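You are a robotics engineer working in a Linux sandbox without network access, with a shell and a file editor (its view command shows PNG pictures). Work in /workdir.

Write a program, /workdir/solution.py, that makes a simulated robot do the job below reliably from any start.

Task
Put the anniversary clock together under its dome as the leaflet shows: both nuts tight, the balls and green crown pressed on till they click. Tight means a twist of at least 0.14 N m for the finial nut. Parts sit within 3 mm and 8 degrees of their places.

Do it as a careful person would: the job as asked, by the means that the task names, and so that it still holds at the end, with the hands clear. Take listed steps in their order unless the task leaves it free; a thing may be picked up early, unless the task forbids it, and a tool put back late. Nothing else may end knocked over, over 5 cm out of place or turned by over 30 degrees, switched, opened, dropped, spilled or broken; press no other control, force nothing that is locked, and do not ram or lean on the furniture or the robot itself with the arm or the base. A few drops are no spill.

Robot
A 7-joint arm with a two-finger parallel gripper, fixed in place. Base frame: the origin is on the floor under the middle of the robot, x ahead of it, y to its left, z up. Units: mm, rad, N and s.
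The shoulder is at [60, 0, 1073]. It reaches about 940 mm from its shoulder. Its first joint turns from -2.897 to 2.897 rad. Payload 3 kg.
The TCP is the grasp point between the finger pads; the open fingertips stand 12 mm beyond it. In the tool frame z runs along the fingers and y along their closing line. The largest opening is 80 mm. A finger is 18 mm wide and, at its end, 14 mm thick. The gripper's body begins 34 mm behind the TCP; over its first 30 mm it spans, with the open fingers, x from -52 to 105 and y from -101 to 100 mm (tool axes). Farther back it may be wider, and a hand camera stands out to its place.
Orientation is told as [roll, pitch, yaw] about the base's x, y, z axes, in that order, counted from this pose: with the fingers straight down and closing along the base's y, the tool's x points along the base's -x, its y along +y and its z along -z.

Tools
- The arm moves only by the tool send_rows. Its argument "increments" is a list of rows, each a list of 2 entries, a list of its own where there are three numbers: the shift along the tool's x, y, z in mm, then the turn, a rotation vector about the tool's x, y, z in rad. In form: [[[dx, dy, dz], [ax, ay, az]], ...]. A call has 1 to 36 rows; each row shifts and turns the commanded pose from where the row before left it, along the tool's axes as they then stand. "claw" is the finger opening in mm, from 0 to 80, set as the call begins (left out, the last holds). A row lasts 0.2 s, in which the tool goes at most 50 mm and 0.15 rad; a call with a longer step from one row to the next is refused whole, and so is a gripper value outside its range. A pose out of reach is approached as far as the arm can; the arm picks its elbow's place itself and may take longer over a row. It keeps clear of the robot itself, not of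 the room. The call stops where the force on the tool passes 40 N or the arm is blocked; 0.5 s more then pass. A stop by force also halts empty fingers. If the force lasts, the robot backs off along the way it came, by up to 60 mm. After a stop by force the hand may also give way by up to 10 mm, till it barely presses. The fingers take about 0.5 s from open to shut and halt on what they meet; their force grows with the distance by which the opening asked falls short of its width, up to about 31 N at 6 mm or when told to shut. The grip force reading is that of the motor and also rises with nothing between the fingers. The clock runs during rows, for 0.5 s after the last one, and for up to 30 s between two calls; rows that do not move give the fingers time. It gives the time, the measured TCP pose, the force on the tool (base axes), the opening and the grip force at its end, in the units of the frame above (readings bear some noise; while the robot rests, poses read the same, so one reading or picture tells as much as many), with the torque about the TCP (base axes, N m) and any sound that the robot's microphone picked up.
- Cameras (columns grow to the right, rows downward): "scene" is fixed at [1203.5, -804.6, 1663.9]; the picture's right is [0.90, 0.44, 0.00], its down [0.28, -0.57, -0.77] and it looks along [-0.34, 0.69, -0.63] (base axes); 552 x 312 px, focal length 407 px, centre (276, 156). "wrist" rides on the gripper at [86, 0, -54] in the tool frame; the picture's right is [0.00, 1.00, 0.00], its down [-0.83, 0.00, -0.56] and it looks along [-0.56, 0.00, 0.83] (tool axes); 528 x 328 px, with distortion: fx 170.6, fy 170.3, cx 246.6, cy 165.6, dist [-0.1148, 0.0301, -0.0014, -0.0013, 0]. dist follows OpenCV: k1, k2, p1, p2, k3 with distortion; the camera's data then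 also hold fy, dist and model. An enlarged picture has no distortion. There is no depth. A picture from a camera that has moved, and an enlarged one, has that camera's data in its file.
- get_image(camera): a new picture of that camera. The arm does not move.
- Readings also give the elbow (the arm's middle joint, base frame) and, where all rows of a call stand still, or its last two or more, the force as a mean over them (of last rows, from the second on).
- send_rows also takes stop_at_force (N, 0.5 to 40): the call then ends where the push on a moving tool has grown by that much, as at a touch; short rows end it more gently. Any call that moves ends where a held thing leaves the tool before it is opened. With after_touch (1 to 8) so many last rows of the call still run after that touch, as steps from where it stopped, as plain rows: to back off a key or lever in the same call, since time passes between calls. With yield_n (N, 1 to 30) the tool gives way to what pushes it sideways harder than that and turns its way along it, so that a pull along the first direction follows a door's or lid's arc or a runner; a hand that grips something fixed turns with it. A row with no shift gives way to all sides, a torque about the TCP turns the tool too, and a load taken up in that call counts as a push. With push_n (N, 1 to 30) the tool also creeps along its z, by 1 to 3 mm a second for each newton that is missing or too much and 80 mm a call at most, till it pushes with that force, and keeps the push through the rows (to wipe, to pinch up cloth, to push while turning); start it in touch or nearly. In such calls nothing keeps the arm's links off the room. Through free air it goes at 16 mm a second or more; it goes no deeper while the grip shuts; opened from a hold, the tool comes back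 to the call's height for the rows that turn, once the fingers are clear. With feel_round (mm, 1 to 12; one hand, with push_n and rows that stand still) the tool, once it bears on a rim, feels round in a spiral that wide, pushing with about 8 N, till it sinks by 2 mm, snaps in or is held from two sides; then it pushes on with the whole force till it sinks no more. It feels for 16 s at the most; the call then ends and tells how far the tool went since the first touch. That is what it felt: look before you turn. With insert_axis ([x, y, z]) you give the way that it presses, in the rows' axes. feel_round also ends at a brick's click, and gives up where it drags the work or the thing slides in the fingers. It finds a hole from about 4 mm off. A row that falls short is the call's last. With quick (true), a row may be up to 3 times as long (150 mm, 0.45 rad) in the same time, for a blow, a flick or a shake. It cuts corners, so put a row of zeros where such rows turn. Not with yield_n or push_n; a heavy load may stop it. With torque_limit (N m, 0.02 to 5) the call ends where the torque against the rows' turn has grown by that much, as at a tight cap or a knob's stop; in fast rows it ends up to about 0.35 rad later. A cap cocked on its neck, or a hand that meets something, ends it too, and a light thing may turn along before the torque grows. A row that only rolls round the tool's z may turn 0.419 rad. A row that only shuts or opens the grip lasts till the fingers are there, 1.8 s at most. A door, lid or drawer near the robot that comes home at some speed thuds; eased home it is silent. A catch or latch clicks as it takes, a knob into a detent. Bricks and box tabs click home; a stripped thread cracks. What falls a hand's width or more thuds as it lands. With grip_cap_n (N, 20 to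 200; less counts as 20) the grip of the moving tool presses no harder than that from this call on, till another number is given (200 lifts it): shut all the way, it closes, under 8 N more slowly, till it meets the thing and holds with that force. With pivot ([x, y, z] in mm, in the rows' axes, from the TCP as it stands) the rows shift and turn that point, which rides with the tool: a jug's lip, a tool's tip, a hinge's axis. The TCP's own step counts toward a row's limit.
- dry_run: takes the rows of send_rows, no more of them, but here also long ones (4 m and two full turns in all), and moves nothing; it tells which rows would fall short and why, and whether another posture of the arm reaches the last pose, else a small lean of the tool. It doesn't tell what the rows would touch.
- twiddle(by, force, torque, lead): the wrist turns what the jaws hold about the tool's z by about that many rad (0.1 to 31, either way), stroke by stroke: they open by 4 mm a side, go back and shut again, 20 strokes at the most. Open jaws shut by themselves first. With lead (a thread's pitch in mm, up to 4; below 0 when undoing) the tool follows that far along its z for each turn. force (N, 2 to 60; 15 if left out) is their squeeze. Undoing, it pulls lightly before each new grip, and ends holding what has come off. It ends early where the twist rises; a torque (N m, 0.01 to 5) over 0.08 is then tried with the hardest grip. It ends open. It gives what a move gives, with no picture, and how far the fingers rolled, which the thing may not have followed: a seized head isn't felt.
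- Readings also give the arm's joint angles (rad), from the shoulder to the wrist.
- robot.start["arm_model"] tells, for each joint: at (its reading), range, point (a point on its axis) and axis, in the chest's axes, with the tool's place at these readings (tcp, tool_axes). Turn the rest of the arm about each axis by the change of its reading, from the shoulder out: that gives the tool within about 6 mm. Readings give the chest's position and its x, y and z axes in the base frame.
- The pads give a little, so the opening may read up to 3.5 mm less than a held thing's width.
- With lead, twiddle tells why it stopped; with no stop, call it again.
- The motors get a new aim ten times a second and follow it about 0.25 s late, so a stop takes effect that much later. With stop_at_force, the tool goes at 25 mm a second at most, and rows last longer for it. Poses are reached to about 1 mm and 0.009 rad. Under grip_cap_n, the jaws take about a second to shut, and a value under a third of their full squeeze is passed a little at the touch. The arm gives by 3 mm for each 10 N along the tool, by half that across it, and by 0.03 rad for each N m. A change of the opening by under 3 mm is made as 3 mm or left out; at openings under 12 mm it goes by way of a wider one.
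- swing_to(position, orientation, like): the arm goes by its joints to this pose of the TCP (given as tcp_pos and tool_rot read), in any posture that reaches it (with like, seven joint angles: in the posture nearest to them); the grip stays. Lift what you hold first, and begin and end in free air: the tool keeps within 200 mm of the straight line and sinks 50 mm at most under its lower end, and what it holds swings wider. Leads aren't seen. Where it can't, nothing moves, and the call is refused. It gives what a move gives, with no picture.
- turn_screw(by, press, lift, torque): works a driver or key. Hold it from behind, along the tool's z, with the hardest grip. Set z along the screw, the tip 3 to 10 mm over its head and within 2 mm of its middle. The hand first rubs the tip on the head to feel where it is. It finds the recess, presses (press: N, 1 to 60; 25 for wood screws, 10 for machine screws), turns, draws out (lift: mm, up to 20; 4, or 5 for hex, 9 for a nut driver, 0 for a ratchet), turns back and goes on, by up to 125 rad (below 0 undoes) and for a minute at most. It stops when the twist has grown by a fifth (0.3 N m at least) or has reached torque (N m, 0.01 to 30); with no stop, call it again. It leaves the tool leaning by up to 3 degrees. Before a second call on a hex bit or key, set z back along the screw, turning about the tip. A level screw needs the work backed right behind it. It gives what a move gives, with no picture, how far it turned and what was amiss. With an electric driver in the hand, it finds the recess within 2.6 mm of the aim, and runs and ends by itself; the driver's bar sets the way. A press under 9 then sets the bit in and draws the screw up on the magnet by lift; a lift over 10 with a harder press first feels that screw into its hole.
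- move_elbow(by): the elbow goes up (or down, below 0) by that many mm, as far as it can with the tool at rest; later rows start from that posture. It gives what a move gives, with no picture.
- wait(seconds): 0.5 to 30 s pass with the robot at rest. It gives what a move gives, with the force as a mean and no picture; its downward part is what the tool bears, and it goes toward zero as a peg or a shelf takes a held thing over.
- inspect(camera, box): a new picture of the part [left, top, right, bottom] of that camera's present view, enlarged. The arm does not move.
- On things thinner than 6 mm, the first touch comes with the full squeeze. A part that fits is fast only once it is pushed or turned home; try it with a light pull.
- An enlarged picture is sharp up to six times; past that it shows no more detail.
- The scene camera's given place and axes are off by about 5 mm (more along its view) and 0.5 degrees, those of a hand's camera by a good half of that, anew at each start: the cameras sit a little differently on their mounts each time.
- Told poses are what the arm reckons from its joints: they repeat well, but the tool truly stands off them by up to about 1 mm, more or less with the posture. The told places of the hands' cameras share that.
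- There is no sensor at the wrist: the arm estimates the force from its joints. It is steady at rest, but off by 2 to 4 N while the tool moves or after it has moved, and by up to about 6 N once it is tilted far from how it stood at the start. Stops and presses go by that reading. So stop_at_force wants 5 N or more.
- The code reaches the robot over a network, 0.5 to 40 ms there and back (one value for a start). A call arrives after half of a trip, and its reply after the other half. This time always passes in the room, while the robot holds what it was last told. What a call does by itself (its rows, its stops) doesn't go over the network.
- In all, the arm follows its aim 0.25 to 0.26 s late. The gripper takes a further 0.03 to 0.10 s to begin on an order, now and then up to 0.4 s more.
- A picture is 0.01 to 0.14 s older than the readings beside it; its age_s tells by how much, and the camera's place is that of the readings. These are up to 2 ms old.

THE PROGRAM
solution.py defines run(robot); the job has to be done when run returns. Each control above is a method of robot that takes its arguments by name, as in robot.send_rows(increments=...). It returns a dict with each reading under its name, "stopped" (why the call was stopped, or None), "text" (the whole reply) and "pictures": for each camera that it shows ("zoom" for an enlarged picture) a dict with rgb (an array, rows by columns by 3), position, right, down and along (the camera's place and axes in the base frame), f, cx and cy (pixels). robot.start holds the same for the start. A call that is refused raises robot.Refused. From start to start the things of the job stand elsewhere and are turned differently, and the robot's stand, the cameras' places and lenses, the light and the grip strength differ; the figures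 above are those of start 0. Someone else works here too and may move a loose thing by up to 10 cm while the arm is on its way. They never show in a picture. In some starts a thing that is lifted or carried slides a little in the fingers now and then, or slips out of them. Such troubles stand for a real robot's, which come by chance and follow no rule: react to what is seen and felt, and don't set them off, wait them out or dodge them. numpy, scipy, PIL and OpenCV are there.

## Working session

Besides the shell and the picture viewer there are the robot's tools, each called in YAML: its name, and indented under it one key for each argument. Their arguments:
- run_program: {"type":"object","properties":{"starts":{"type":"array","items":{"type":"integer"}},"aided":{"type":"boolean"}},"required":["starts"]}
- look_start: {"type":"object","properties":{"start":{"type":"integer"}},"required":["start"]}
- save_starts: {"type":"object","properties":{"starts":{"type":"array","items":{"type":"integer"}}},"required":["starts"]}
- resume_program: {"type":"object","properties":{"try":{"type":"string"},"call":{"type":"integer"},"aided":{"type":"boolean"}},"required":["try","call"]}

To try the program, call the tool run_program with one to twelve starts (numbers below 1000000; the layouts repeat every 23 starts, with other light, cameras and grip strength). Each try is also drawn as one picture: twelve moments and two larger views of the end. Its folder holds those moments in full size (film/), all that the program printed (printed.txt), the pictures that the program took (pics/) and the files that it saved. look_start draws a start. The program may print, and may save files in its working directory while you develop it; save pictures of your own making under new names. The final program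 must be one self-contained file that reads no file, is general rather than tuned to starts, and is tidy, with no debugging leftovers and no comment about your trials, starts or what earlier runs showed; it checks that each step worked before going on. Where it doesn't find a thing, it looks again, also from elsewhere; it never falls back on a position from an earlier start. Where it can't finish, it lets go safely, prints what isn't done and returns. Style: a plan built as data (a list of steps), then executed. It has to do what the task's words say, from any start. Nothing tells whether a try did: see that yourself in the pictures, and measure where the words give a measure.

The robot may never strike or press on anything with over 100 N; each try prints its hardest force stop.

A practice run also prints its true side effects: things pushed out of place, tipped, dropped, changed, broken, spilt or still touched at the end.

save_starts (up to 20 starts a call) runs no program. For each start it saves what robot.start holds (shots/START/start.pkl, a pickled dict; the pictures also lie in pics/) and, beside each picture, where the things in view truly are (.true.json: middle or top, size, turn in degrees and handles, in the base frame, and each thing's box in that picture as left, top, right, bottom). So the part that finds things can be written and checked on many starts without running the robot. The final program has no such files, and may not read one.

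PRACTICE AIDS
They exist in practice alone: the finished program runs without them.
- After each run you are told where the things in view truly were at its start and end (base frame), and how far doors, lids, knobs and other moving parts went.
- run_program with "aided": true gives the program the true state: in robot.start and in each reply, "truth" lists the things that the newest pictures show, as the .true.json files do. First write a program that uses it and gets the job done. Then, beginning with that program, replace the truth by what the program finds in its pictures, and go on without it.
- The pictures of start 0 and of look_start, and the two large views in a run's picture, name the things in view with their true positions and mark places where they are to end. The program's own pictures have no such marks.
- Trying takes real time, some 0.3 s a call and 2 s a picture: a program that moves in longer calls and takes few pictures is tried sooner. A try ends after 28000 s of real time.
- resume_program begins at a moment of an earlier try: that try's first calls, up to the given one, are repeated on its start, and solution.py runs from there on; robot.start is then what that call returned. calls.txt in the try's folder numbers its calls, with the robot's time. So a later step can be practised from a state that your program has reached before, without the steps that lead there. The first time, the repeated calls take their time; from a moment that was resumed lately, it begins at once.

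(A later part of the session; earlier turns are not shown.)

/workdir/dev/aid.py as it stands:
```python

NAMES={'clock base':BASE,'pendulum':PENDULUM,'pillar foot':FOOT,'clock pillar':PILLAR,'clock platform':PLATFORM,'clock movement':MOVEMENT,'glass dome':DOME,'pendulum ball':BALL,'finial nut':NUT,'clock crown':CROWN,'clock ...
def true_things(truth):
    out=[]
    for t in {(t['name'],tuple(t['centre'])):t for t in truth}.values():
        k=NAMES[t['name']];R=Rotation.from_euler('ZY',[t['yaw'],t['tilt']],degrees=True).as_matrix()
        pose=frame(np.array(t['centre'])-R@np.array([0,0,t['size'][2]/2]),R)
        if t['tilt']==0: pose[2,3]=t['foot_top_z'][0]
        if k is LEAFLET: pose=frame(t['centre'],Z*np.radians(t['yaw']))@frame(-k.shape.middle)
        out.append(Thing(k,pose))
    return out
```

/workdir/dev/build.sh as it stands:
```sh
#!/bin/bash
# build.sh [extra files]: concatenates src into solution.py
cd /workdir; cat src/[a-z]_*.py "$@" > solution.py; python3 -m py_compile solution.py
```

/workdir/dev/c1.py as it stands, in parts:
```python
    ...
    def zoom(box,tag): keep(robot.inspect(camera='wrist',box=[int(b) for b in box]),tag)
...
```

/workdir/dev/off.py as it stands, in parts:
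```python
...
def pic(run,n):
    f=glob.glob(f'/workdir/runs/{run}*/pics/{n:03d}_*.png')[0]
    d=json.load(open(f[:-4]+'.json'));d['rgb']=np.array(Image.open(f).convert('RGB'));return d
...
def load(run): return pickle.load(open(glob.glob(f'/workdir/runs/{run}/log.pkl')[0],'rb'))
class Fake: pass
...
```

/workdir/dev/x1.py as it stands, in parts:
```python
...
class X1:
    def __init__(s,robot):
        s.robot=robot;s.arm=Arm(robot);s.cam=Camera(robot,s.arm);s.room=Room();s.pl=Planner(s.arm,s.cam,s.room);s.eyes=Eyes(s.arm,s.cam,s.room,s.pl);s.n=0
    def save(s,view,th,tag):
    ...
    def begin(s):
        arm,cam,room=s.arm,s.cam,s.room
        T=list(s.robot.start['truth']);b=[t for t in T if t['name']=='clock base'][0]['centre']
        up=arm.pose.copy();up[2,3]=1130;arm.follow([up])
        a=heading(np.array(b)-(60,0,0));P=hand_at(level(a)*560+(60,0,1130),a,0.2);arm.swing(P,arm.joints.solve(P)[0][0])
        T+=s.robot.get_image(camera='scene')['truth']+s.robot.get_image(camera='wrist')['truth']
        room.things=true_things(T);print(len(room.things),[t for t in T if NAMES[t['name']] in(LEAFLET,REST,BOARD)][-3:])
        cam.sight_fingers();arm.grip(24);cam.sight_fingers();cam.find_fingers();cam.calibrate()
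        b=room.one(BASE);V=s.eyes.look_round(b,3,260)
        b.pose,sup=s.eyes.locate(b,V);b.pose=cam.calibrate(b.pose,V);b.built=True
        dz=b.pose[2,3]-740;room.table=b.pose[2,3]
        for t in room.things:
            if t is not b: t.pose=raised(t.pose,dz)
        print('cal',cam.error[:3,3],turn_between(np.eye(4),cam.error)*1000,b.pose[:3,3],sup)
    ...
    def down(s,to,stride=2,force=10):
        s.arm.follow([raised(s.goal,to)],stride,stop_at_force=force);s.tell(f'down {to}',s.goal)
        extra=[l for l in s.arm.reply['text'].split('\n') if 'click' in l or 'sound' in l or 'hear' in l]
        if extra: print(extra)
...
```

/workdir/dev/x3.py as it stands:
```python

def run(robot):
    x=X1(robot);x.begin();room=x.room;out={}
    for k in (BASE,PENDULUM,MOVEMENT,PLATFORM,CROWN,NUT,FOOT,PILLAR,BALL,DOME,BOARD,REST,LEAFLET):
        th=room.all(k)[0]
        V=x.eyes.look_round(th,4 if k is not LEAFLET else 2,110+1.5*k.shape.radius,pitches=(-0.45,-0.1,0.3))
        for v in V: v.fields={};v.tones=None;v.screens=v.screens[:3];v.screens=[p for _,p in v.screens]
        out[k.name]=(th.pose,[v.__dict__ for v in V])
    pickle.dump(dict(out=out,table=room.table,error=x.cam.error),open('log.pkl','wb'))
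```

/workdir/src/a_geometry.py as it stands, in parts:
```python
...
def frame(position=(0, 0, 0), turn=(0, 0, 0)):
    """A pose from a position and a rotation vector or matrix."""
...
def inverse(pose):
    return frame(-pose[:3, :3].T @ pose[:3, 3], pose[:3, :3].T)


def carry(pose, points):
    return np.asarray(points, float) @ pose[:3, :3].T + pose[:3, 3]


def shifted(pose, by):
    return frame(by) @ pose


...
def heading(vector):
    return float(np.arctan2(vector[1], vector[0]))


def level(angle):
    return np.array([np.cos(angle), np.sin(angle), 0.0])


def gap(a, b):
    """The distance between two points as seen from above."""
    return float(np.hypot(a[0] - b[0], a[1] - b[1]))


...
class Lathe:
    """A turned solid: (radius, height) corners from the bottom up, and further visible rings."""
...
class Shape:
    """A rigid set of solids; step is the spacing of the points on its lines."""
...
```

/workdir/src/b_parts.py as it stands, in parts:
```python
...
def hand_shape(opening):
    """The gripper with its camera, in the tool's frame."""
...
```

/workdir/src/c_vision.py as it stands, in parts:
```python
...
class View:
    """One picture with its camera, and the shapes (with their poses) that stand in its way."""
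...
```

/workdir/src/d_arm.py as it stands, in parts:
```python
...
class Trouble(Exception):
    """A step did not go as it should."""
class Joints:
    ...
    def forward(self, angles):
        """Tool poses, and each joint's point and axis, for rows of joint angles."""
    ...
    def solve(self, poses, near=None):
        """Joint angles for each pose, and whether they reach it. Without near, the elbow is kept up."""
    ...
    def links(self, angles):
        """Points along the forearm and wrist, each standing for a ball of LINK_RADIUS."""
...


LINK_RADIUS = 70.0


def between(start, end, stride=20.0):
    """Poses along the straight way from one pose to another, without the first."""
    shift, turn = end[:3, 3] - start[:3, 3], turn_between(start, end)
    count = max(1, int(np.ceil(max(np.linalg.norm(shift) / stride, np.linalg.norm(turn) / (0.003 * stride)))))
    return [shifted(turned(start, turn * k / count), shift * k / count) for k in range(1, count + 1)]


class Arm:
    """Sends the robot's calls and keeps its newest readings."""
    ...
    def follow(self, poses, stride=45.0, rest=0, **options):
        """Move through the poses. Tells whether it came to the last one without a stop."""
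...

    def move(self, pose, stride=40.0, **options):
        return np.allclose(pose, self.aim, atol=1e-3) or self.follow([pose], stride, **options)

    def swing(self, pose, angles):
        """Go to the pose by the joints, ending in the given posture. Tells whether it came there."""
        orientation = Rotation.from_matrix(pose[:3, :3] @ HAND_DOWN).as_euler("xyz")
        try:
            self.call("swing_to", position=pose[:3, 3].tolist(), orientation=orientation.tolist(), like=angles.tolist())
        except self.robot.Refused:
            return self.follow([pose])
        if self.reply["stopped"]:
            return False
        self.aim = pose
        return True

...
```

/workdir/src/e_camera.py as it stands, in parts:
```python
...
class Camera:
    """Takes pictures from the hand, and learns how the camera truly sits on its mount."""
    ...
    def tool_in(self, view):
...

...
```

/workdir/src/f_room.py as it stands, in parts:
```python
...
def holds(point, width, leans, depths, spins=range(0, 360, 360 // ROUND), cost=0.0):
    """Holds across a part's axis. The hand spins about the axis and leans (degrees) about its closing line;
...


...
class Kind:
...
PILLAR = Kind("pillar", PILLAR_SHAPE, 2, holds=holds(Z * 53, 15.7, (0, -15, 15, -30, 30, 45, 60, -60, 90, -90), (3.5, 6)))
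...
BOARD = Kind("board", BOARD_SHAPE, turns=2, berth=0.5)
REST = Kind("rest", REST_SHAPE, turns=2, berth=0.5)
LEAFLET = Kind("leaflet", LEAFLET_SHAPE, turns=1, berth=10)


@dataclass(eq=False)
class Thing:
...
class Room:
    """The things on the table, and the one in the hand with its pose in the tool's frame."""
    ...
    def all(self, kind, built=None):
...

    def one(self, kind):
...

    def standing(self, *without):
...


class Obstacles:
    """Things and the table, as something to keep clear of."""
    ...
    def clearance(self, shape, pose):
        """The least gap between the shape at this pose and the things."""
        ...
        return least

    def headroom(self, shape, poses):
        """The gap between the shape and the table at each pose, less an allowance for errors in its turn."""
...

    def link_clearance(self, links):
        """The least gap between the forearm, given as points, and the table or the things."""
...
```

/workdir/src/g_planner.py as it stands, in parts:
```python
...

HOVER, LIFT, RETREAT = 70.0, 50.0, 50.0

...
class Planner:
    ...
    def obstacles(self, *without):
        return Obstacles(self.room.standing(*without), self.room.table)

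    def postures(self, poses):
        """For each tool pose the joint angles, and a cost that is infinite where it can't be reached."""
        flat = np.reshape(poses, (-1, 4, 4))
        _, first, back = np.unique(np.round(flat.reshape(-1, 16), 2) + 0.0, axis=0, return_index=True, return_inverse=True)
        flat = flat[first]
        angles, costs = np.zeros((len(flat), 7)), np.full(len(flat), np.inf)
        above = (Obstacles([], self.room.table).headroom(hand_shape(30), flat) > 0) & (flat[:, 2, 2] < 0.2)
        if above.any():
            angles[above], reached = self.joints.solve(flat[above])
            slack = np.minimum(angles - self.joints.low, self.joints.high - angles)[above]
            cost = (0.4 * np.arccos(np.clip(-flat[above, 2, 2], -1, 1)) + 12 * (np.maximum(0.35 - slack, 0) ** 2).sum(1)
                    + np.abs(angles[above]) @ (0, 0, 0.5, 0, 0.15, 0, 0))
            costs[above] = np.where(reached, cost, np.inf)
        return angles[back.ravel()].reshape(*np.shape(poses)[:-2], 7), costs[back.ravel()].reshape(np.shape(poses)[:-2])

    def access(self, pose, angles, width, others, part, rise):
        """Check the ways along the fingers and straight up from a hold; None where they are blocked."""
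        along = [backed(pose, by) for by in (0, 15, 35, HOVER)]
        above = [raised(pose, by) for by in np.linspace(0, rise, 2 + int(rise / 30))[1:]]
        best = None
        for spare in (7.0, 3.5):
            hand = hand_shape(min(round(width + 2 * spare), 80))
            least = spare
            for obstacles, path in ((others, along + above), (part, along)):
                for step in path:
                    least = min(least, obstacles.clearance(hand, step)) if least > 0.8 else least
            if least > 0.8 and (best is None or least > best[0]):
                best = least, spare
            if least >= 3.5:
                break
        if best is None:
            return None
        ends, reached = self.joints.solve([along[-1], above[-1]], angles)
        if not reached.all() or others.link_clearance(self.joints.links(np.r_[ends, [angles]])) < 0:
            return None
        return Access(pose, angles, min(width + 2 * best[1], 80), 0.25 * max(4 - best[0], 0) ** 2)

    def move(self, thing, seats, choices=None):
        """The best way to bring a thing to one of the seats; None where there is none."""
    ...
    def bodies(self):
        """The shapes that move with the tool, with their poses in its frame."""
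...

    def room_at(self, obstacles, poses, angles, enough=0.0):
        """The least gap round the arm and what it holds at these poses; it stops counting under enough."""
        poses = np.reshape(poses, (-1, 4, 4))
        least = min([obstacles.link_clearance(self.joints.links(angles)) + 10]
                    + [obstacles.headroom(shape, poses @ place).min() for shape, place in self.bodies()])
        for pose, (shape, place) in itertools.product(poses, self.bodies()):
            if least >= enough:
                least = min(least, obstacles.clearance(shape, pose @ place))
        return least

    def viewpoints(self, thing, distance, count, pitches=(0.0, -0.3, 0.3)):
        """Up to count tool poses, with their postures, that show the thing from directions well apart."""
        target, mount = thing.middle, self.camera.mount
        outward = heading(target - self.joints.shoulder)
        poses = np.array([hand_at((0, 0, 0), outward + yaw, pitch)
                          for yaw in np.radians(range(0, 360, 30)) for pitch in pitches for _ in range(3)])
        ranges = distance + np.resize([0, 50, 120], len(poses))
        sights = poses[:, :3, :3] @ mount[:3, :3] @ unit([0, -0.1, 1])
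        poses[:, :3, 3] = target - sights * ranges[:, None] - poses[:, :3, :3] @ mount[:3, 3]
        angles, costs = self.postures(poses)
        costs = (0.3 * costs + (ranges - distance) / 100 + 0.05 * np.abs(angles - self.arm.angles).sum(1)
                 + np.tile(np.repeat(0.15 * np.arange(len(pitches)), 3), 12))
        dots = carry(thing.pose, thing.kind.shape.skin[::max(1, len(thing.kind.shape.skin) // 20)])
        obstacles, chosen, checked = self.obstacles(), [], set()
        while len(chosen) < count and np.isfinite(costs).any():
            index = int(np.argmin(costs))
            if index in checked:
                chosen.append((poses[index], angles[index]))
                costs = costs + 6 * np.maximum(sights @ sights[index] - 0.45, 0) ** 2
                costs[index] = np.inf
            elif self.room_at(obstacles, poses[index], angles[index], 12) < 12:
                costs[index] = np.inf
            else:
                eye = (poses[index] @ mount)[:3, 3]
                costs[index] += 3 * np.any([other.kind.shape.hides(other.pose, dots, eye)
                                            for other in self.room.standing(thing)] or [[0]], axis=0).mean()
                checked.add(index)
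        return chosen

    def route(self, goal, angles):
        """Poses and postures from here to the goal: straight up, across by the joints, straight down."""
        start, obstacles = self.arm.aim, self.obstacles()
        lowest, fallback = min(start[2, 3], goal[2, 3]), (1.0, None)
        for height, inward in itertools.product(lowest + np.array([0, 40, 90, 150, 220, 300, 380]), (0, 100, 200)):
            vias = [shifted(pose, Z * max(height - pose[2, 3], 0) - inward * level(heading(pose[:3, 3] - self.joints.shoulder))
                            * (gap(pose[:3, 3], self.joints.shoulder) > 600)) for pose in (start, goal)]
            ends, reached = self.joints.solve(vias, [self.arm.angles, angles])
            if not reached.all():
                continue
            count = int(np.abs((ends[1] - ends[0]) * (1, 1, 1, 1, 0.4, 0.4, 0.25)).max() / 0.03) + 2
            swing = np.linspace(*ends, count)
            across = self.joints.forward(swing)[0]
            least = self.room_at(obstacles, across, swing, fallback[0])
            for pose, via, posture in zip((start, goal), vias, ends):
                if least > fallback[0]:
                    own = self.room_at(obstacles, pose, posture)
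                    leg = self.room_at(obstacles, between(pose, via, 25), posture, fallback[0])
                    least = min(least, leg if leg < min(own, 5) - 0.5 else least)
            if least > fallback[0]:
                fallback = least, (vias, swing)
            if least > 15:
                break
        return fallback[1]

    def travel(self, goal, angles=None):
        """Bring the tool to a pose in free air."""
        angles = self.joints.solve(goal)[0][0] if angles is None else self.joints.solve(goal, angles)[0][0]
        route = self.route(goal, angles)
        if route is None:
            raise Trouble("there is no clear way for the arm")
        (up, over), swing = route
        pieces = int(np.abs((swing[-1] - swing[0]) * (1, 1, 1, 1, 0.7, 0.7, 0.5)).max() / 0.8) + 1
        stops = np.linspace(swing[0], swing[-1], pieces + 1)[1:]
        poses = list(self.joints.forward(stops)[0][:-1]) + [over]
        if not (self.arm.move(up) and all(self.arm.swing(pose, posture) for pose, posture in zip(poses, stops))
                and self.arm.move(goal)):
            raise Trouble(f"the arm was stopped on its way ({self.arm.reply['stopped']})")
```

View /workdir/runs/013_start11/film.png

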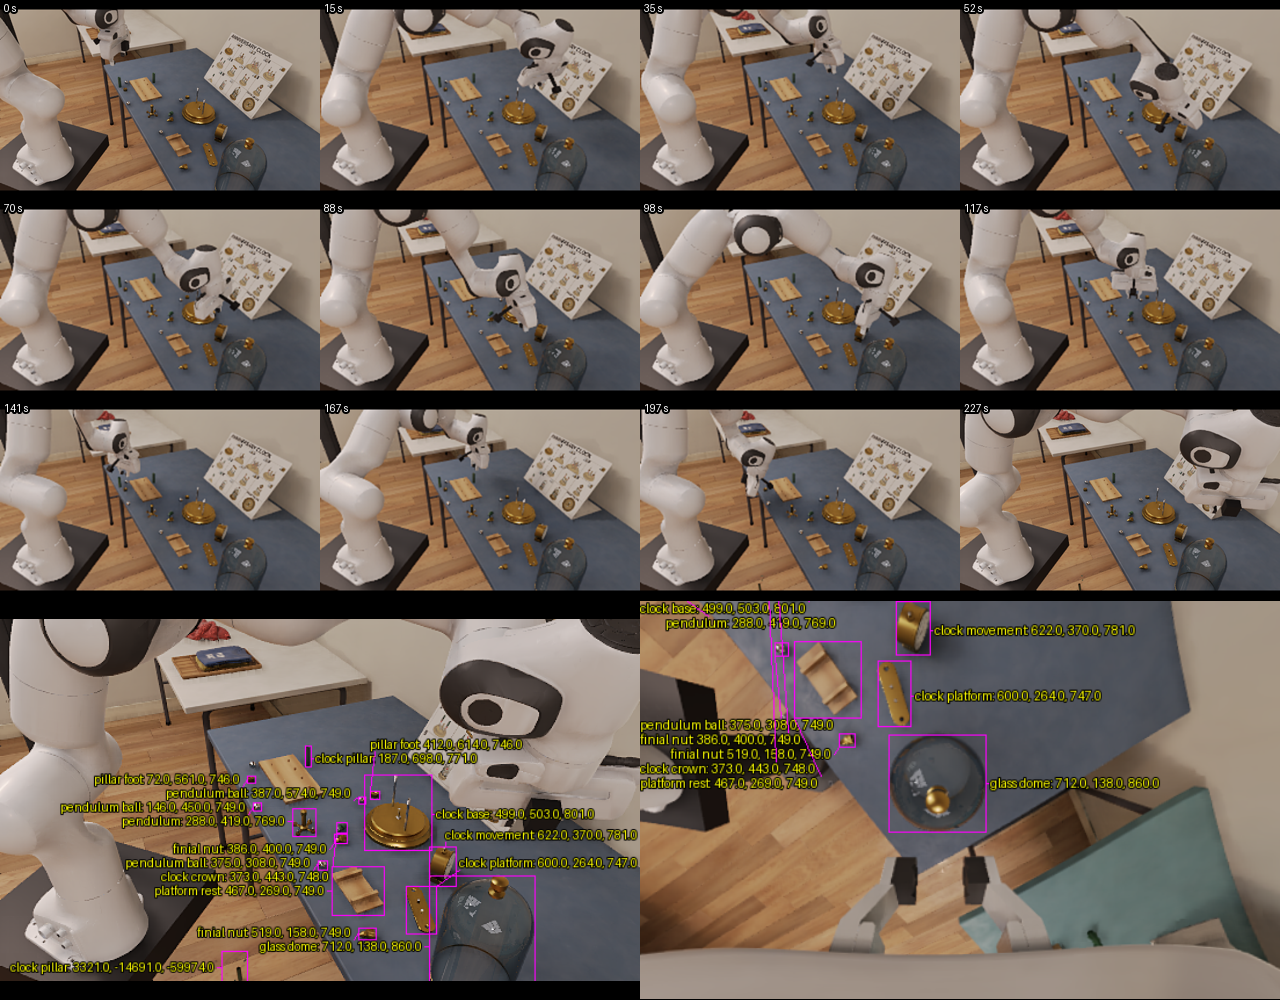

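```bash
cd /workdir && awk '{printf "%s:%s:%s ",$1,$2,substr($4,1,4)}' runs/013_start11/calls.txt | cut -c1-2600; ls runs/013_start11/film
```

```text
1:1.1:send 2:3.7:swin 3:3.8:get_ 4:3.8:get_ 5:3.8:insp 6:3.9:insp 7:5.2:send 8:5.2:insp 9:5.3:insp 10:7.2:swin 11:7.2:insp 12:10.0:swin 13:12.9:swin 14:12.9:insp 15:15.2:swin 16:15.2:insp 17:17.5:swin 18:17.6:insp 19:19.7:swin 20:21.8:swin 21:21.8:insp 22:24.7:swin 23:27.5:swin 24:27.5:insp 25:29.9:swin 26:32.3:swin 27:34.6:swin 28:37.0:swin 29:37.0:insp 30:38.6:swin 31:38.6:insp 32:41.3:swin 33:44.0:swin 34:46.7:swin 35:46.7:insp 36:48.6:swin 37:48.6:insp 38:50.5:swin 39:50.5:insp 40:52.3:swin 41:52.3:insp 42:53.8:swin 43:55.3:swin 44:55.3:insp 45:57.9:swin 46:60.5:swin 47:63.0:swin 48:63.1:insp 49:65.5:swin 50:67.9:swin 51:70.2:swin 52:72.5:swin 53:72.5:insp 54:75.5:swin 55:78.3:swin 56:78.3:insp 57:80.5:swin 58:82.6:swin 59:82.7:insp 60:85.3:swin 61:87.8:swin 62:90.3:swin 63:90.3:insp 64:93.0:swin 65:95.5:swin 66:98.1:swin 67:100.6:swin 68:100.6:insp 69:101.8:send 70:103.6:swin 71:104.7:send 72:104.7:insp 73:105.6:send 74:107.5:swin 75:108.2:send 76:108.2:insp 77:110.8:swin 78:113.3:swin 79:113.3:insp 80:114.2:send 81:116.8:swin 82:119.4:swin 83:121.9:swin 84:122.6:send 85:122.6:insp 86:123.8:swin 87:123.9:insp 88:124.7:send 89:126.6:swin 90:127.3:send 91:127.3:insp 92:129.7:swin 93:131.9:swin 94:131.9:insp 95:133.9:swin 96:135.8:swin 97:135.8:insp 98:137.6:swin 99:137.7:insp 100:138.5:send 101:141.1:swin 102:143.8:swin 103:144.5:send 104:144.6:insp 105:145.3:send 106:147.1:swin 107:148.9:swin 108:149.7:send 109:149.7:insp 110:150.5:send 111:153.1:swin 112:155.6:swin 113:156.4:send 114:156.4:insp 115:158.1:swin 116:158.1:insp 117:160.2:swin 118:162.3:swin 119:162.3:insp 120:164.7:swin 121:167.0:swin 122:169.4:swin 123:169.4:insp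 124:171.8:swin 125:174.1:swin 126:176.4:swin 127:178.8:swin 128:178.8:insp 129:180.0:swin 130:180.0:insp 131:180.8:send 132:183.7:swin 133:186.5:swin 134:187.2:send 135:187.2:insp 136:188.9:send 137:191.4:swin 138:193.8:swin 139:195.4:send 140:195.4:insp 141:197.2:send 142:199.9:swin 143:202.7:swin 144:205.4:swin 145:206.9:send 146:206.9:insp 147:208.5:swin 148:210.8:swin 149:210.8:insp 150:214.2:swin 151:216.8:swin 152:216.9:insp 153:218.6:swin 154:220.3:swin 155:220.3:insp 156:222.7:swin 157:225.0:swin 158:227.3:swin 159:227.4:insp 
00_0s.png
01_15s.png
02_35s.png
03_52s.png
04_70s.png
05_88s.png
06_98s.png
07_117s.png
08_141s.png
09_167s.png
10_197s.png
11_227s.png
```

```bash
cd /workdir/dev && ls ../runs/013_start11/pics | grep zoom.png | tr '\n' ' ' | cut -c300-; python3 - <<'E'
from off import *
s=11
d=pickle.load(open(f'../shots/{s}/start.pkl','rb'));r=Fake();r.start=d
arm=Arm(r);cam=Camera(r,arm);room=Room();pl=Planner(arm,cam,room)
room.things=true_things([t for c in('scene','wrist') for t in json.load(open(f'../shots/{s}/pics/000_{c}.true.json'))['things']])
ns=sorted(int(os.path.basename(f)[:3]) for f in glob.glob('../runs/013*/pics/*zoom.png'))
P=[cam.tool_in(View(pic('013',n))) for n in ns]
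arm.opening=24
pil=[t for t in room.all(PILLAR) if t.pose[0,3]<50][0];ob=Obstacles([pil],0);ob.FAR=200
for i in range(len(P)-11,len(P)-3):
    arm.aim=arm.pose=P[i];arm.angles=arm.joints.solve(P[i])[0][0];q=arm.joints.solve(P[i+1])[0][0]
    (up,over),sw=pl.route(P[i+1],q)
    path=between(P[i],up,5)+list(arm.joints.forward(np.linspace(sw[0],sw[-1],100))[0])+between(over,P[i+1],5)
    c=[ob.clearance(hand_shape(24),p) for p in path];k=int(np.argmin(c))
    print(ns[i],P[i][:3,3],P[i][:3,2],'up',up[2,3]-P[i][2,3],over[2,3]-P[i+1][2,3],'min',min(c),k,len(c),carry(inverse(path[k]),pil.pose[:3,3]+Z*62),sw[0],sw[-1])
E
```

```text
089_zoom.png 093_zoom.png 097_zoom.png 104_zoom.png 107_zoom.png 111_zoom.png 115_zoom.png 118_zoom.png 120_zoom.png 126_zoom.png 132_zoom.png 137_zoom.png 140_zoom.png 143_zoom.png 148_zoom.png 154_zoom.png 156_zoom.png 162_zoom.png 167_zoom.png 174_zoom.png 178_zoom.png 181_zoom.png 185_zoom.png 189_zoom.png 
143 [213.66 692.73 852.42] [-0.43  0.08 -0.9 ] up 0.0 0.0 min 102.739274216103 96 102 [ 161.39 -120.67   42.12] [ 1.25  0.8   0.    1.45  0.53  1.02 -2.02] [ 1.41  0.75 -0.    1.53 -0.13  0.87  1.68]
148 [189.7  697.37 856.07] [ 0.1  -0.02 -0.99] up 0.0 0.0 min 84.24613628900046 42 102 [ 75.17 183.62  50.78] [ 1.41  0.75 -0.    1.53 -0.13  0.87  1.68] [ 1.39  0.79 -0.    1.42 -0.    1.03 -3.14]
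154 [186.85 694.9  856.81] [-0.02 -0.1  -0.99] up 0.0 0.0 min 23.886746842866113 100 102 [-36.68 -16.97  27.09] [ 1.39  0.79 -0.    1.42 -0.    1.03 -3.14] [ 1.6   0.86  0.    1.41  0.    1.33 -3.14]
156 [ 42.79 629.26 810.32] [ 0.01 -0.44 -0.9 ] up 40.0 39.7586488620251 min 21.867166568827205 80 116 [31.68 61.81 14.5 ] [ 1.6   0.79  0.    1.42  0.    1.39 -3.14] [ 1.59  0.5   0.    2.21 -0.   -0.01  0.  ]
162 [ 41.96 630.32 810.56] [-0.01  0.44 -0.9 ] up 0.0 0.0 min -4.64071300875844 167 181 [ -0.88 -24.86   9.75] [ 1.59  0.34  0.    2.81 -0.   -0.46  0.  ] [ 1.49  0.31  0.01  2.41  0.53  0.77 -2.64]
167 [ 42.63 628.96 810.51] [-0.37 -0.24 -0.9 ] up 0.0 0.0 min -4.64071300875844 12 182 [ -0.88 -24.86   9.75] [ 1.49  0.31  0.01  2.41  0.53  0.77 -2.64] [ 1.59  0.25 -0.04  2.6  -0.3   0.31  1.82]
174 [ 65.15 631.6  806.19] [ 0.1  -0.01 -0.99] up 0.0 0.0 min 20.852947923735826 1 102 [ 39.66 -46.52   0.64] [ 1.58  0.64 -0.    1.88 -0.17  0.64  1.69] [ 0.54  0.17 -0.    1.99 -0.54  0.96  1.69]
178 [ 607.42  254.17 1031.79] [ 0.29 -0.32 -0.9 ] up 0.0 0.0 min 200 0 102 [ 671.13 -208.86  -66.59] [ 0.54  0.17 -0.    1.99 -0.54  0.96  1.69] [ 0.03 -0.11  0.    2.4   0.56  0.56 -1.13]
```

```bash
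cd /workdir && python3 - <<'E'
p='src/g_planner.py';s=open(p).read()
a=s.index('    def room_at(');b=s.index('    def viewpoints(')
s=s[:a]+'''    def room_at(self, obstacles, poses, allowances=0.0, enough=0.0):
        """The least gap, plus each pose's allowance, round the hand and what it holds. It stops under enough."""
        poses = np.reshape(poses, (-1, 4, 4))
        allowances = np.broadcast_to(allowances, len(poses))
        least = min((obstacles.headroom(shape, poses @ place) + allowances).min() for shape, place in self.bodies())
        for (pose, allowance), (shape, place) in itertools.product(zip(poses, allowances), self.bodies()):
            if least >= enough:
                least = min(least, obstacles.clearance(shape, pose @ place) + allowance)
        return least

'''+s[b:]
s=s.replace('''            elif self.room_at(obstacles, poses[index], angles[index], 12) < 12:
''','''            elif (self.room_at(obstacles, poses[index], 0, WAY_GAP) < WAY_GAP
                  or obstacles.link_clearance(self.joints.links(angles[index])) < 0):
''')
s=s.replace("HOVER, LIFT, RETREAT = 70.0, 50.0, 50.0","HOVER, LIFT, RETREAT, WAY_GAP = 70.0, 50.0, 50.0, 18.0")
a=s.index('    def route(');b=s.index('    def travel(')
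s=s[:a]+'''    def route(self, goal, angles):
        """The lowest clear way from here to the goal: straight up, across by the joints, straight down."""
        ends, obstacles, shoulder = (self.arm.aim, goal), self.obstacles(), self.joints.shoulder
        tight = [max(WAY_GAP - self.room_at(obstacles, end), 0) for end in ends]
        best, widest = None, WAY_GAP / 2
        for rise, inward in itertools.product((0, 40, 90, 150, 220, 300, 380), (0, 0.5)):
            height = min(end[2, 3] for end in ends) + rise
            vias = [shifted(end, Z * max(height - end[2, 3], 0) - level(heading(end[:3, 3] - shoulder))
                            * inward * max(gap(end[:3, 3], shoulder) - 550, 0)) for end in ends]
            postures, reached = self.joints.solve(vias, [self.arm.angles, angles])
            if not reached.all():
                continue
            swing = np.linspace(*postures, int(np.linalg.norm((postures[1] - postures[0]) * LEVERS) / 12) + 2)
            if obstacles.link_clearance(self.joints.links(swing[::3])) < -10:
                continue
            poses = np.array([*self.joints.forward(swing)[0], *between(ends[0], vias[0], 12), *between(goal, vias[1], 12)])
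            allowances = np.max([np.maximum(lack - 0.15 * np.linalg.norm((poses - end)[:, :3] * (80, 80, 80, 1), axis=(1, 2)), 0)
                                 for end, lack in zip(ends, tight)], axis=0)
            least = self.room_at(obstacles, poses, allowances, widest)
            if least > widest:
                best, widest = (vias, swing), least
            if widest > WAY_GAP - 3:
                break
        return best

'''+s[b:]
open(p,'w').write(s)
p='src/d_arm.py';s=open(p).read()
s=s.replace("LINK_RADIUS = 70.0\n","LINK_RADIUS = 70.0\nLEVERS = np.array([800, 800, 600, 550, 250, 250, 120])\n")
open(p,'w').write(s)
p='dev/x1.py';s=open(p).read()
s=s.replace("""        room.things=true_things(T);print(len(room.things),[t for t in T if NAMES[t['name']] in(LEAFLET,REST,BOARD)][-3:])
""","""        if abs(b[0]-580)<2: T+=[dict(name='clock parts board',centre=[401,441,749],yaw=-90,tilt=0,size=[220,110,19],foot_top_z=[740,759]),dict(name='platform rest',centre=[370,10,749],yaw=-90,tilt=0,size=[0,0,18],foot_top_z=[740,758]),dict(name='clock leaflet',centre=[836,184,873],yaw=-88,tilt=0,size=[0,0,0],foot_top_z=[740,758])]
        room.things=true_things(T);print(len(room.things))
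""")
open(p,'w').write(s)
p='dev/x3.py';s=open(p).read()
s=s.replace("        for v in V: v.fields","        print({t['name']:(t['size'],t['centre'],t['tilt']) for t in robot.get_image(camera='wrist')['truth'] if NAMES[t['name']] in (LEAFLET,REST,BOARD)} if k in (LEAFLET,REST,BOARD) else '')\n        for v in V: v.fields")
open(p,'w').write(s)
E
dev/build.sh dev/aid.py dev/x1.py dev/x3.py; cd dev; python3 t2.py 5 | cut -c1-150
```

```text
{'base': 3663, 'pendulum': 1929, 'foot': 650, 'pillar': 978, 'platform': 1270, 'movement': 1952, 'dome': 8402, 'ball': 1310, 'nut': 1006, 'crown': 965
pendulum views 2 tilt 0 0 open 28.5 28.5 cost 0.00 0.00 seat 0.0 [ 0.37  0.44  0.    2.19  0.    0.51 -1.9 ] t 0.0 0.1 0.0 True
ball views 2 tilt 15 15 open 33.0 33.0 cost 0.00 0.02 seat 0.0 [ 0.34  0.46 -0.03  2.39 -0.56  0.04 -2.44] t 0.0 1.0 0.0 True
ball views 2 tilt 15 15 open 33.0 33.0 cost 0.00 0.00 seat 0.0 [ 0.32  0.64  0.    1.88  0.13  0.87 -2.83] t 0.0 0.6 0.1 True
foot views 2 tilt 0 0 open 35.0 35.0 cost 0.00 0.00 seat 1.5 [0.28 0.35 0.   2.27 0.   0.53 0.11] t 0.0 2.0 0.0 True
foot views 2 tilt 0 0 open 35.0 35.0 cost 0.00 0.00 seat 1.5 [ 0.44  0.44  0.    2.11  0.    0.59 -2.61] t 0.0 2.3 0.0 True
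pillar views 2 tilt 0 0 open 29.7 29.7 cost 0.00 0.00 seat 0.0 [ 0.28  0.36  0.    2.27  0.    0.51 -0.94] t 0.0 0.1 0.0 True
pillar views 2 tilt 0 0 open 29.7 29.7 cost 0.00 0.00 seat 0.0 [ 0.44  0.45  0.    2.11  0.    0.58 -0.26] t 0.0 0.1 0.0 True
platform views 2 tilt 0 0 open 48.0 48.0 cost 0.00 0.00 seat 0.0 [ 0.37  0.36  0.    2.2   0.    0.58 -1.12] t 0.1 0.0 0.0 True
nut views 2 tilt 0 90 open 33.0 33.0 cost 0.00 0.00 seat 0.0 [-0.07  0.99  0.01  1.46  0.93  2.03 -2.59] t 0.0 0.1 0.2 True
nut views 2 tilt 0 90 open 33.0 33.0 cost 0.00 0.00 seat 0.0 [ 0.8   1.01 -0.01  1.41 -1.07  1.96 -0.62] t 0.0 0.2 0.4 True
movement views 2 tilt 0 0 open 44.0 44.0 cost 0.00 0.00 seat 0.0 [ 0.37  0.26  0.    2.19  0.    0.68 -1.12] t 0.0 0.1 0.3 True
crown views 2 tilt 7 90 open 30.2 30.2 cost 0.00 0.81 seat 0.0 [ 0.05  1.01  0.    1.23  0.9   2.24 -2.48] t 0.0 0.8 0.0 True
dome views 2 tilt 0 0 open 37.6 37.6 cost 0.00 0.00 seat 0.0 [ 0.37  0.11  0.    2.14  0.    0.89 -1.9 ] t 0.1 0.1 0.1 True
```

run_program:
  starts: [5]
  aided: true

```text
start 5: the program crashed; ended at 147 s after 103 calls; force stops 0; side effects: none; picture: runs/014_start5/film.png
truly, at the start (base frame, mm): clock base middle [580.0, 199.0, 801.0], turned 85.0 degrees; pendulum middle [518.0, 408.0, 769.0], turned -107.0 degrees; pillar foot middle [602.0, 315.0, 746.0], turned 174.0 degrees; clock pillar middle [278.0, 394.0, 771.0], turned -13.0 degrees; pillar foot middle [451.0, 299.0, 746.0], turned 17.0 degrees; clock pillar middle [621.0, 460.0, 771.0], turned 78.0 degrees; clock platform middle [520.0, -83.0, 747.0], turned -53.0 degrees; clock movement middle [361.0, -266.0, 781.0], turned 60.0 degrees; glass dome middle [569.0, -256.0, 860.0], turned 63.0 degrees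; pendulum ball middle [415.0, 567.0, 749.0], turned -149.0 degrees; pendulum ball middle [320.0, 533.0, 749.0], turned -101.0 degrees; pendulum ball middle [404.0, 266.0, 749.0], turned -138.0 degrees; pendulum ball middle [376.0, 113.0, 749.0], turned 10.0 degrees; finial nut middle [325.0, -194.0, 749.0], turned 88.0 degrees; finial nut middle [493.0, 18.0, 749.0], turned 169.0 degrees; clock crown middle [667.0, 476.0, 748.0], turned 82.0 degrees
truly, at the end (base frame, mm): clock base middle [580.0, 199.0, 801.0], turned 85.0 degrees; pendulum middle [518.0, 408.0, 769.0], turned -107.0 degrees; pillar foot middle [602.0, 315.0, 746.0], turned 174.0 degrees; clock pillar middle [278.0, 394.0, 771.0], turned -13.0 degrees; pillar foot middle [451.0, 299.0, 746.0], turned 17.0 degrees; clock pillar middle [621.0, 460.0, 771.0], turned 78.0 degrees; clock platform middle [520.0, -83.0, 747.0], turned -53.0 degrees; clock movement middle [361.0, -266.0, 781.0], turned 60.0 degrees; glass dome middle [569.0, -256.0, 860.0], turned 63.0 degrees; pendulum ball middle [415.0, 567.0, 749.0], turned -149.0 degrees; pendulum ball middle [320.0, 533.0, 749.0], turned -101.0 degrees; pendulum ball middle [404.0, 266.0, 749.0], turned -138.0 degrees; pendulum ball middle [376.0, 113.0, 749.0], turned 10.0 degrees; finial nut middle [325.0, -194.0, 749.0], turned 88.0 degrees; finial nut middle [493.0, 18.0, 749.0], turned 169.0 degrees; clock crown middle [657.0, 402.0, 748.0], turned 164.0 degrees
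19
cal [-1.79 -0.16 -0.31] [-5.55  1.9   1.84] [580.14 198.72 740.28] 0.7771110859671927






Traceback (most recent call last):
  File "solution.py", line 1236, in run
    V=x.eyes.look_round(th,4 if k is not LEAFLET else 2,110+1.5*k.shape.radius,pitches=(-0.45,-0.1,0.3))
  File "solution.py", line 1123, in look_round
    self.planner.travel(pose, angles)
    ~~~~~~~~~~~~~~~~~~~^^^^^^^^^^^^^^
  File "solution.py", line 1087, in travel
    raise Trouble(f"the arm was stopped on its way ({self.arm.reply['stopped']})")
<run_path>.Trouble: the arm was stopped on its way (None)
```

```bash
cd /workdir && tail -8 runs/014_start5/calls.txt; cat >> dev/aid.py <<'E'
class Traced:
    """dev: logs each call to trace.txt"""
    def __init__(s,robot):
        s.r=robot;s.start=robot.start;s.Refused=robot.Refused;s.f=open('trace.txt','w');s.n=0
    def __getattr__(s,name):
        def call(**k):
            s.n+=1
            try: r=getattr(s.r,name)(**k)
            except s.Refused as e:
                s.f.write(f'{s.n} {name} REFUSED {e}\n');s.f.flush();raise
            a={x:(len(y) if x=='increments' else np.round(y,2).tolist() if isinstance(y,(list,float)) else y) for x,y in k.items()}
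            skip=('clock','tcp_pos','tool_rot','force:','wrist_torque','grip_','joint','elbow','chest','stops so far','mean force')
            extra=[l[:230] for l in r['text'].split('\n') if not l.startswith(skip)] if 'tcp_pos' in r else ''
            s.f.write(f"{s.n} {name} {a} -> {r.get('clock','')} {r.get('tcp_pos','')} {r.get('tool_rot','')} F{r.get('force','')} w{r.get('grip_width','')} q{r.get('joint angles','')} {extra}\n");s.f.flush()
            return r
        return call
E
sed -i 's/s.robot=robot;s.arm=Arm/robot=Traced(robot);s.robot=robot;s.arm=Arm/' dev/x1.py
cat > dev/x4.py <<'E'

def run(robot):
    r=Traced(robot);a=Arm(r);print(a.pose,a.angles,robot.start['text'])
E
dev/build.sh dev/aid.py dev/x1.py dev/x4.py
```

```text
96 138.3 s send_rows
97 138.3 s inspect
98 139.2 s send_rows
99 140.8 s swing_to
100 142.5 s swing_to
101 143.2 s send_rows
102 143.2 s inspect
103 146.9 s send_rows
```

resume_program:
  try: "014_start5"
  call: 103

```text
start 5: the program ran to its end; ended at 147 s after 0 calls; force stops 0; side effects: none; picture: runs/015_start5/film.png
truly, at the start (base frame, mm): clock base middle [580.0, 199.0, 801.0], turned 85.0 degrees; pendulum middle [518.0, 408.0, 769.0], turned -107.0 degrees; pillar foot middle [602.0, 315.0, 746.0], turned 174.0 degrees; clock pillar middle [278.0, 394.0, 771.0], turned -13.0 degrees; pillar foot middle [451.0, 299.0, 746.0], turned 17.0 degrees; clock pillar middle [621.0, 460.0, 771.0], turned 78.0 degrees; clock platform middle [520.0, -83.0, 747.0], turned -53.0 degrees; clock movement middle [361.0, -266.0, 781.0], turned 60.0 degrees; glass dome middle [569.0, -256.0, 860.0], turned 63.0 degrees; pendulum ball middle [415.0, 567.0, 749.0], turned -149.0 degrees; pendulum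 ball middle [320.0, 533.0, 749.0], turned -101.0 degrees; pendulum ball middle [404.0, 266.0, 749.0], turned -138.0 degrees; pendulum ball middle [376.0, 113.0, 749.0], turned 10.0 degrees; finial nut middle [325.0, -194.0, 749.0], turned 88.0 degrees; finial nut middle [493.0, 18.0, 749.0], turned 169.0 degrees; clock crown middle [667.0, 476.0, 748.0], turned 82.0 degrees
truly, at the end (base frame, mm): clock base middle [580.0, 199.0, 801.0], turned 85.0 degrees; pendulum middle [518.0, 408.0, 769.0], turned -107.0 degrees; pillar foot middle [602.0, 315.0, 746.0], turned 174.0 degrees; clock pillar middle [278.0, 394.0, 771.0], turned -13.0 degrees; pillar foot middle [451.0, 299.0, 746.0], turned 17.0 degrees; clock pillar middle [621.0, 460.0, 771.0], turned 78.0 degrees; clock platform middle [520.0, -83.0, 747.0], turned -53.0 degrees; clock movement middle [361.0, -266.0, 781.0], turned 60.0 degrees; glass dome middle [569.0, -256.0, 860.0], turned 63.0 degrees; pendulum ball middle [415.0, 567.0, 749.0], turned -149.0 degrees; pendulum ball middle [320.0, 533.0, 749.0], turned -101.0 degrees; pendulum ball middle [404.0, 266.0, 749.0], turned -138.0 degrees; pendulum ball middle [376.0, 113.0, 749.0], turned 10.0 degrees; finial nut middle [325.0, -194.0, 749.0], turned 88.0 degrees; finial nut middle [493.0, 18.0, 749.0], turned 169.0 degrees; clock crown middle [657.0, 402.0, 748.0], turned 164.0 degrees
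[[  -0.9     0.11    0.43  315.7 ]
 [   0.1     0.99   -0.05 -193.3 ]
 [  -0.43   -0.     -0.9  1011.2 ]
 [   0.      0.      0.      1.  ]] [ 0.16 -0.54 -0.78  2.57  2.85 -0.57 -3.44] clock: 146.9
tcp_pos: [315.7, -193.3, 1011.2]
tool_rot: [-0.002, -0.45, -0.11]
force: [-0.8, -0.5, -0.2]
wrist_torque: [0.0, -0.15, 0.27]
grip_width: 24.0
grip_force: 0.1
joint angles: [0.164, -0.536, -0.782, 2.574, 2.85, -0.572, -3.437]
elbow: [-40.0, -74.8, 1375.0]
out of reach, approached as far as the arm can: row 6 (row 6: joint 5, 6 at its end (1 is at the shoulder); short by 26.0 mm and 0.0 rad)
joints allow a turn about the tool's z of: [5.411, -0.175]
chest position: [0.2, 0.1, 1073.0]
chest axes: [[1.0, 0.0, 0.0], [0.0, 1.0, 0.0], [0.0, 0.0, 1.0]]
```

```bash
cd /workdir && python3 - <<'E'
p='src/g_planner.py';s=open(p).read()
a=s.index('    def route(')
s=s[:a]+'''    def route(self, goal, angles):
        """The postures at the corners of the lowest clear way from here to the goal: up, across and down."""
        ends, obstacles, shoulder = (self.arm.pose, goal), self.obstacles(), self.joints.shoulder
        tight = [max(WAY_GAP - self.room_at(obstacles, end), 0) for end in ends]
        best, widest = None, WAY_GAP / 2
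        for rise, inward in itertools.product((0, 40, 90, 150, 220, 300, 380), (0, 0.6)):
            height = min(end[2, 3] for end in ends) + rise
            vias = [shifted(end, Z * max(height - end[2, 3], 0) - level(heading(end[:3, 3] - shoulder))
                            * inward * (gap(end[:3, 3], shoulder) - 550)) for end in ends]
            postures, reached = self.joints.solve(vias, [self.arm.angles, angles])
            corners = [self.arm.angles, *postures, angles]
            way = np.concatenate([joint_line(*pair) for pair in zip(corners, corners[1:])])
            if not reached.all() or obstacles.link_clearance(self.joints.links(way[::3])) < -10:
                continue
            poses = self.joints.forward(way)[0]
            allowances = np.max([np.maximum(lack - 0.15 * np.linalg.norm((poses - end)[:, :3] * (80, 80, 80, 1), axis=(1, 2)), 0)
                                 for end, lack in zip(ends, tight)], axis=0)
            least = self.room_at(obstacles, poses, allowances, widest)
            if least > widest:
                best, widest = corners, least
            if widest > WAY_GAP - 3:
                break
        return best

    def travel(self, goal, near=None):
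        """Bring the tool to a pose in free air, in a posture near the given one."""
        corners = self.route(goal, self.joints.solve(goal, near)[0][0])
        if corners is None:
            raise Trouble("there is no clear way for the arm")
        stops = [stop for start, end in zip(corners, corners[1:]) if np.linalg.norm((end - start) * LEVERS) > 8
                 for stop in joint_line(start, end, 650)][:-1] + corners[-1:]
        for pose, posture in zip([*self.joints.forward(stops)[0][:-1], goal], stops):
            if not self.arm.swing(pose, posture):
                raise Trouble(f"the arm was stopped on its way ({self.arm.reply['stopped']})")
'''
s=s.replace('''        if not reached.all() or others.link_clearance(self.joints.links(np.r_[ends, [angles]])) < 0:
''','''        if (not reached.all() or np.abs(ends - angles).max() > 1.0
                or others.link_clearance(self.joints.links(np.r_[ends, [angles]])) < 0):
''')
s=s.replace('''                    + np.abs(angles[above]) @ (0, 0, 0.5, 0, 0.15, 0, 0))''','''                    + np.abs(angles[above]) @ (0, 0, 0.5, 0, 0.15, 0, 0) + np.maximum(0.3 - angles[above, 5], 0))''')
s=s.replace('''        return Obstacles(self.room.standing(*without), self.room.table)''','''        column = Thing(COLUMN, frame(self.joints.shoulder))
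        return Obstacles(self.room.standing(*without) + [column], self.room.table)''')
open(p,'w').write(s)
p='src/d_arm.py';s=open(p).read()
s=s.replace('''            return self.follow([pose])
        if self.reply["stopped"]:''','''            return self.follow([*self.joints.forward(joint_line(self.angles, angles, 25))[0][:-1], pose])
        if self.reply["stopped"]:''')
s=s.replace('''def between(start''','''def joint_line(start, end, stride=12.0):
    """Postures from one to another, without the first, between which the hand goes about a stride."""
    return np.linspace(start, end, int(np.linalg.norm((end - start) * LEVERS) / stride) + 2)[1:]


def between(start''')
s=s.replace('''    def move(self, pose, stride=40.0, **options):
        return np.allclose(pose, self.aim, atol=1e-3) or self.follow([pose], stride, **options)

''','')
open(p,'w').write(s)
p='src/f_room.py';s=open(p).read()
s=s.replace('''turns=1, berth=10)
''','''turns=1, berth=10)
COLUMN = Kind("robot's own column", Shape([Lathe([(100, -333), (100, 70)])], step=10.0), berth=10)
''')
open(p,'w').write(s)
E
sed -i 's/        V=x.eyes.look_round(th,4/        if k is CROWN: x.pl.travel(*x.pl.viewpoints(th,300,1)[0]);th.pose=[t for t in true_things(robot.get_image(camera="wrist")["truth"]) if t.kind is k][0].pose\n        V=x.eyes.look_round(th,4/' dev/x3.py
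dev/build.sh dev/aid.py dev/x1.py dev/x3.py; cd dev; python3 t2.py 5 | cut -c1-150 | tail -5
```

```text
nut views 2 tilt 0 90 open 33.0 33.0 cost 0.00 0.00 seat 0.0 [-0.07  0.99  0.01  1.46  0.93  2.03 -2.59] t 0.0 0.1 0.1 False
nut views 2 tilt 0 90 open 33.0 33.0 cost 0.00 0.00 seat 0.0 [ 0.8   1.01 -0.01  1.41 -1.07  1.96 -0.62] t 0.0 0.2 0.1 False
movement views 2 tilt 0 0 open 44.0 44.0 cost 0.00 0.00 seat 0.0 [ 0.37  0.26  0.    2.19  0.    0.68 -1.12] t 0.0 0.1 0.9 True
crown views 2 tilt 7 90 open 30.2 30.2 cost 0.00 0.81 seat 0.0 [ 0.05  1.01  0.    1.23  0.9   2.24 -2.48] t 0.0 0.8 0.1 False
dome views 2 tilt 0 0 open 37.6 37.6 cost 0.00 0.00 seat 0.0 [ 0.37  0.11  0.    2.14  0.    0.89 -1.9 ] t 0.1 0.1 1.2 False
```

run_program:
  starts: [5]
  aided: true

```text
start 5: the program ran to its end; ended at 271 s after 174 calls; force stops 0; side effects: none; picture: runs/016_start5/film.png
truly, at the start (base frame, mm): clock base middle [580.0, 199.0, 801.0], turned 85.0 degrees; pendulum middle [518.0, 408.0, 769.0], turned -107.0 degrees; pillar foot middle [602.0, 315.0, 746.0], turned 174.0 degrees; clock pillar middle [278.0, 394.0, 771.0], turned -13.0 degrees; pillar foot middle [451.0, 299.0, 746.0], turned 17.0 degrees; clock pillar middle [621.0, 460.0, 771.0], turned 78.0 degrees; clock platform middle [520.0, -83.0, 747.0], turned -53.0 degrees; clock movement middle [361.0, -266.0, 781.0], turned 60.0 degrees; glass dome middle [569.0, -256.0, 860.0], turned 63.0 degrees; pendulum ball middle [415.0, 567.0, 749.0], turned -149.0 degrees; pendulum ball middle [320.0, 533.0, 749.0], turned -101.0 degrees; pendulum ball middle [404.0, 266.0, 749.0], turned -138.0 degrees; pendulum ball middle [376.0, 113.0, 749.0], turned 10.0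 degrees; finial nut middle [325.0, -194.0, 749.0], turned 88.0 degrees; finial nut middle [493.0, 18.0, 749.0], turned 169.0 degrees; clock crown middle [667.0, 476.0, 748.0], turned 82.0 degrees
truly, at the end (base frame, mm): clock base middle [580.0, 199.0, 801.0], turned 85.0 degrees; pendulum middle [518.0, 408.0, 769.0], turned -107.0 degrees; pillar foot middle [602.0, 315.0, 746.0], turned 174.0 degrees; clock pillar middle [278.0, 394.0, 771.0], turned -13.0 degrees; pillar foot middle [451.0, 299.0, 746.0], turned 17.0 degrees; clock pillar middle [621.0, 460.0, 771.0], turned 78.0 degrees; clock platform middle [520.0, -83.0, 747.0], turned -53.0 degrees; clock movement middle [361.0, -266.0, 781.0], turned 60.0 degrees; glass dome middle [569.0, -256.0, 860.0], turned 63.0 degrees; pendulum ball middle [415.0, 567.0, 749.0], turned -149.0 degrees; pendulum ball middle [320.0, 533.0, 749.0], turned -101.0 degrees; pendulum ball middle [404.0, 266.0, 749.0], turned -138.0 degrees; pendulum ball middle [376.0, 113.0, 749.0], turned 10.0 degrees; finial nut middle [325.0, -194.0, 749.0], turned 88.0 degrees; finial nut middle [493.0, 18.0, 749.0], turned 169.0 degrees; clock crown middle [667.0, 476.0, 748.0], turned 82.0 degrees
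19
cal [-1.66 -0.01 -0.34] [-4.11  0.68  1.78] [580.2  198.71 739.97] 0.7947449929686724










{}
{}
{}
```

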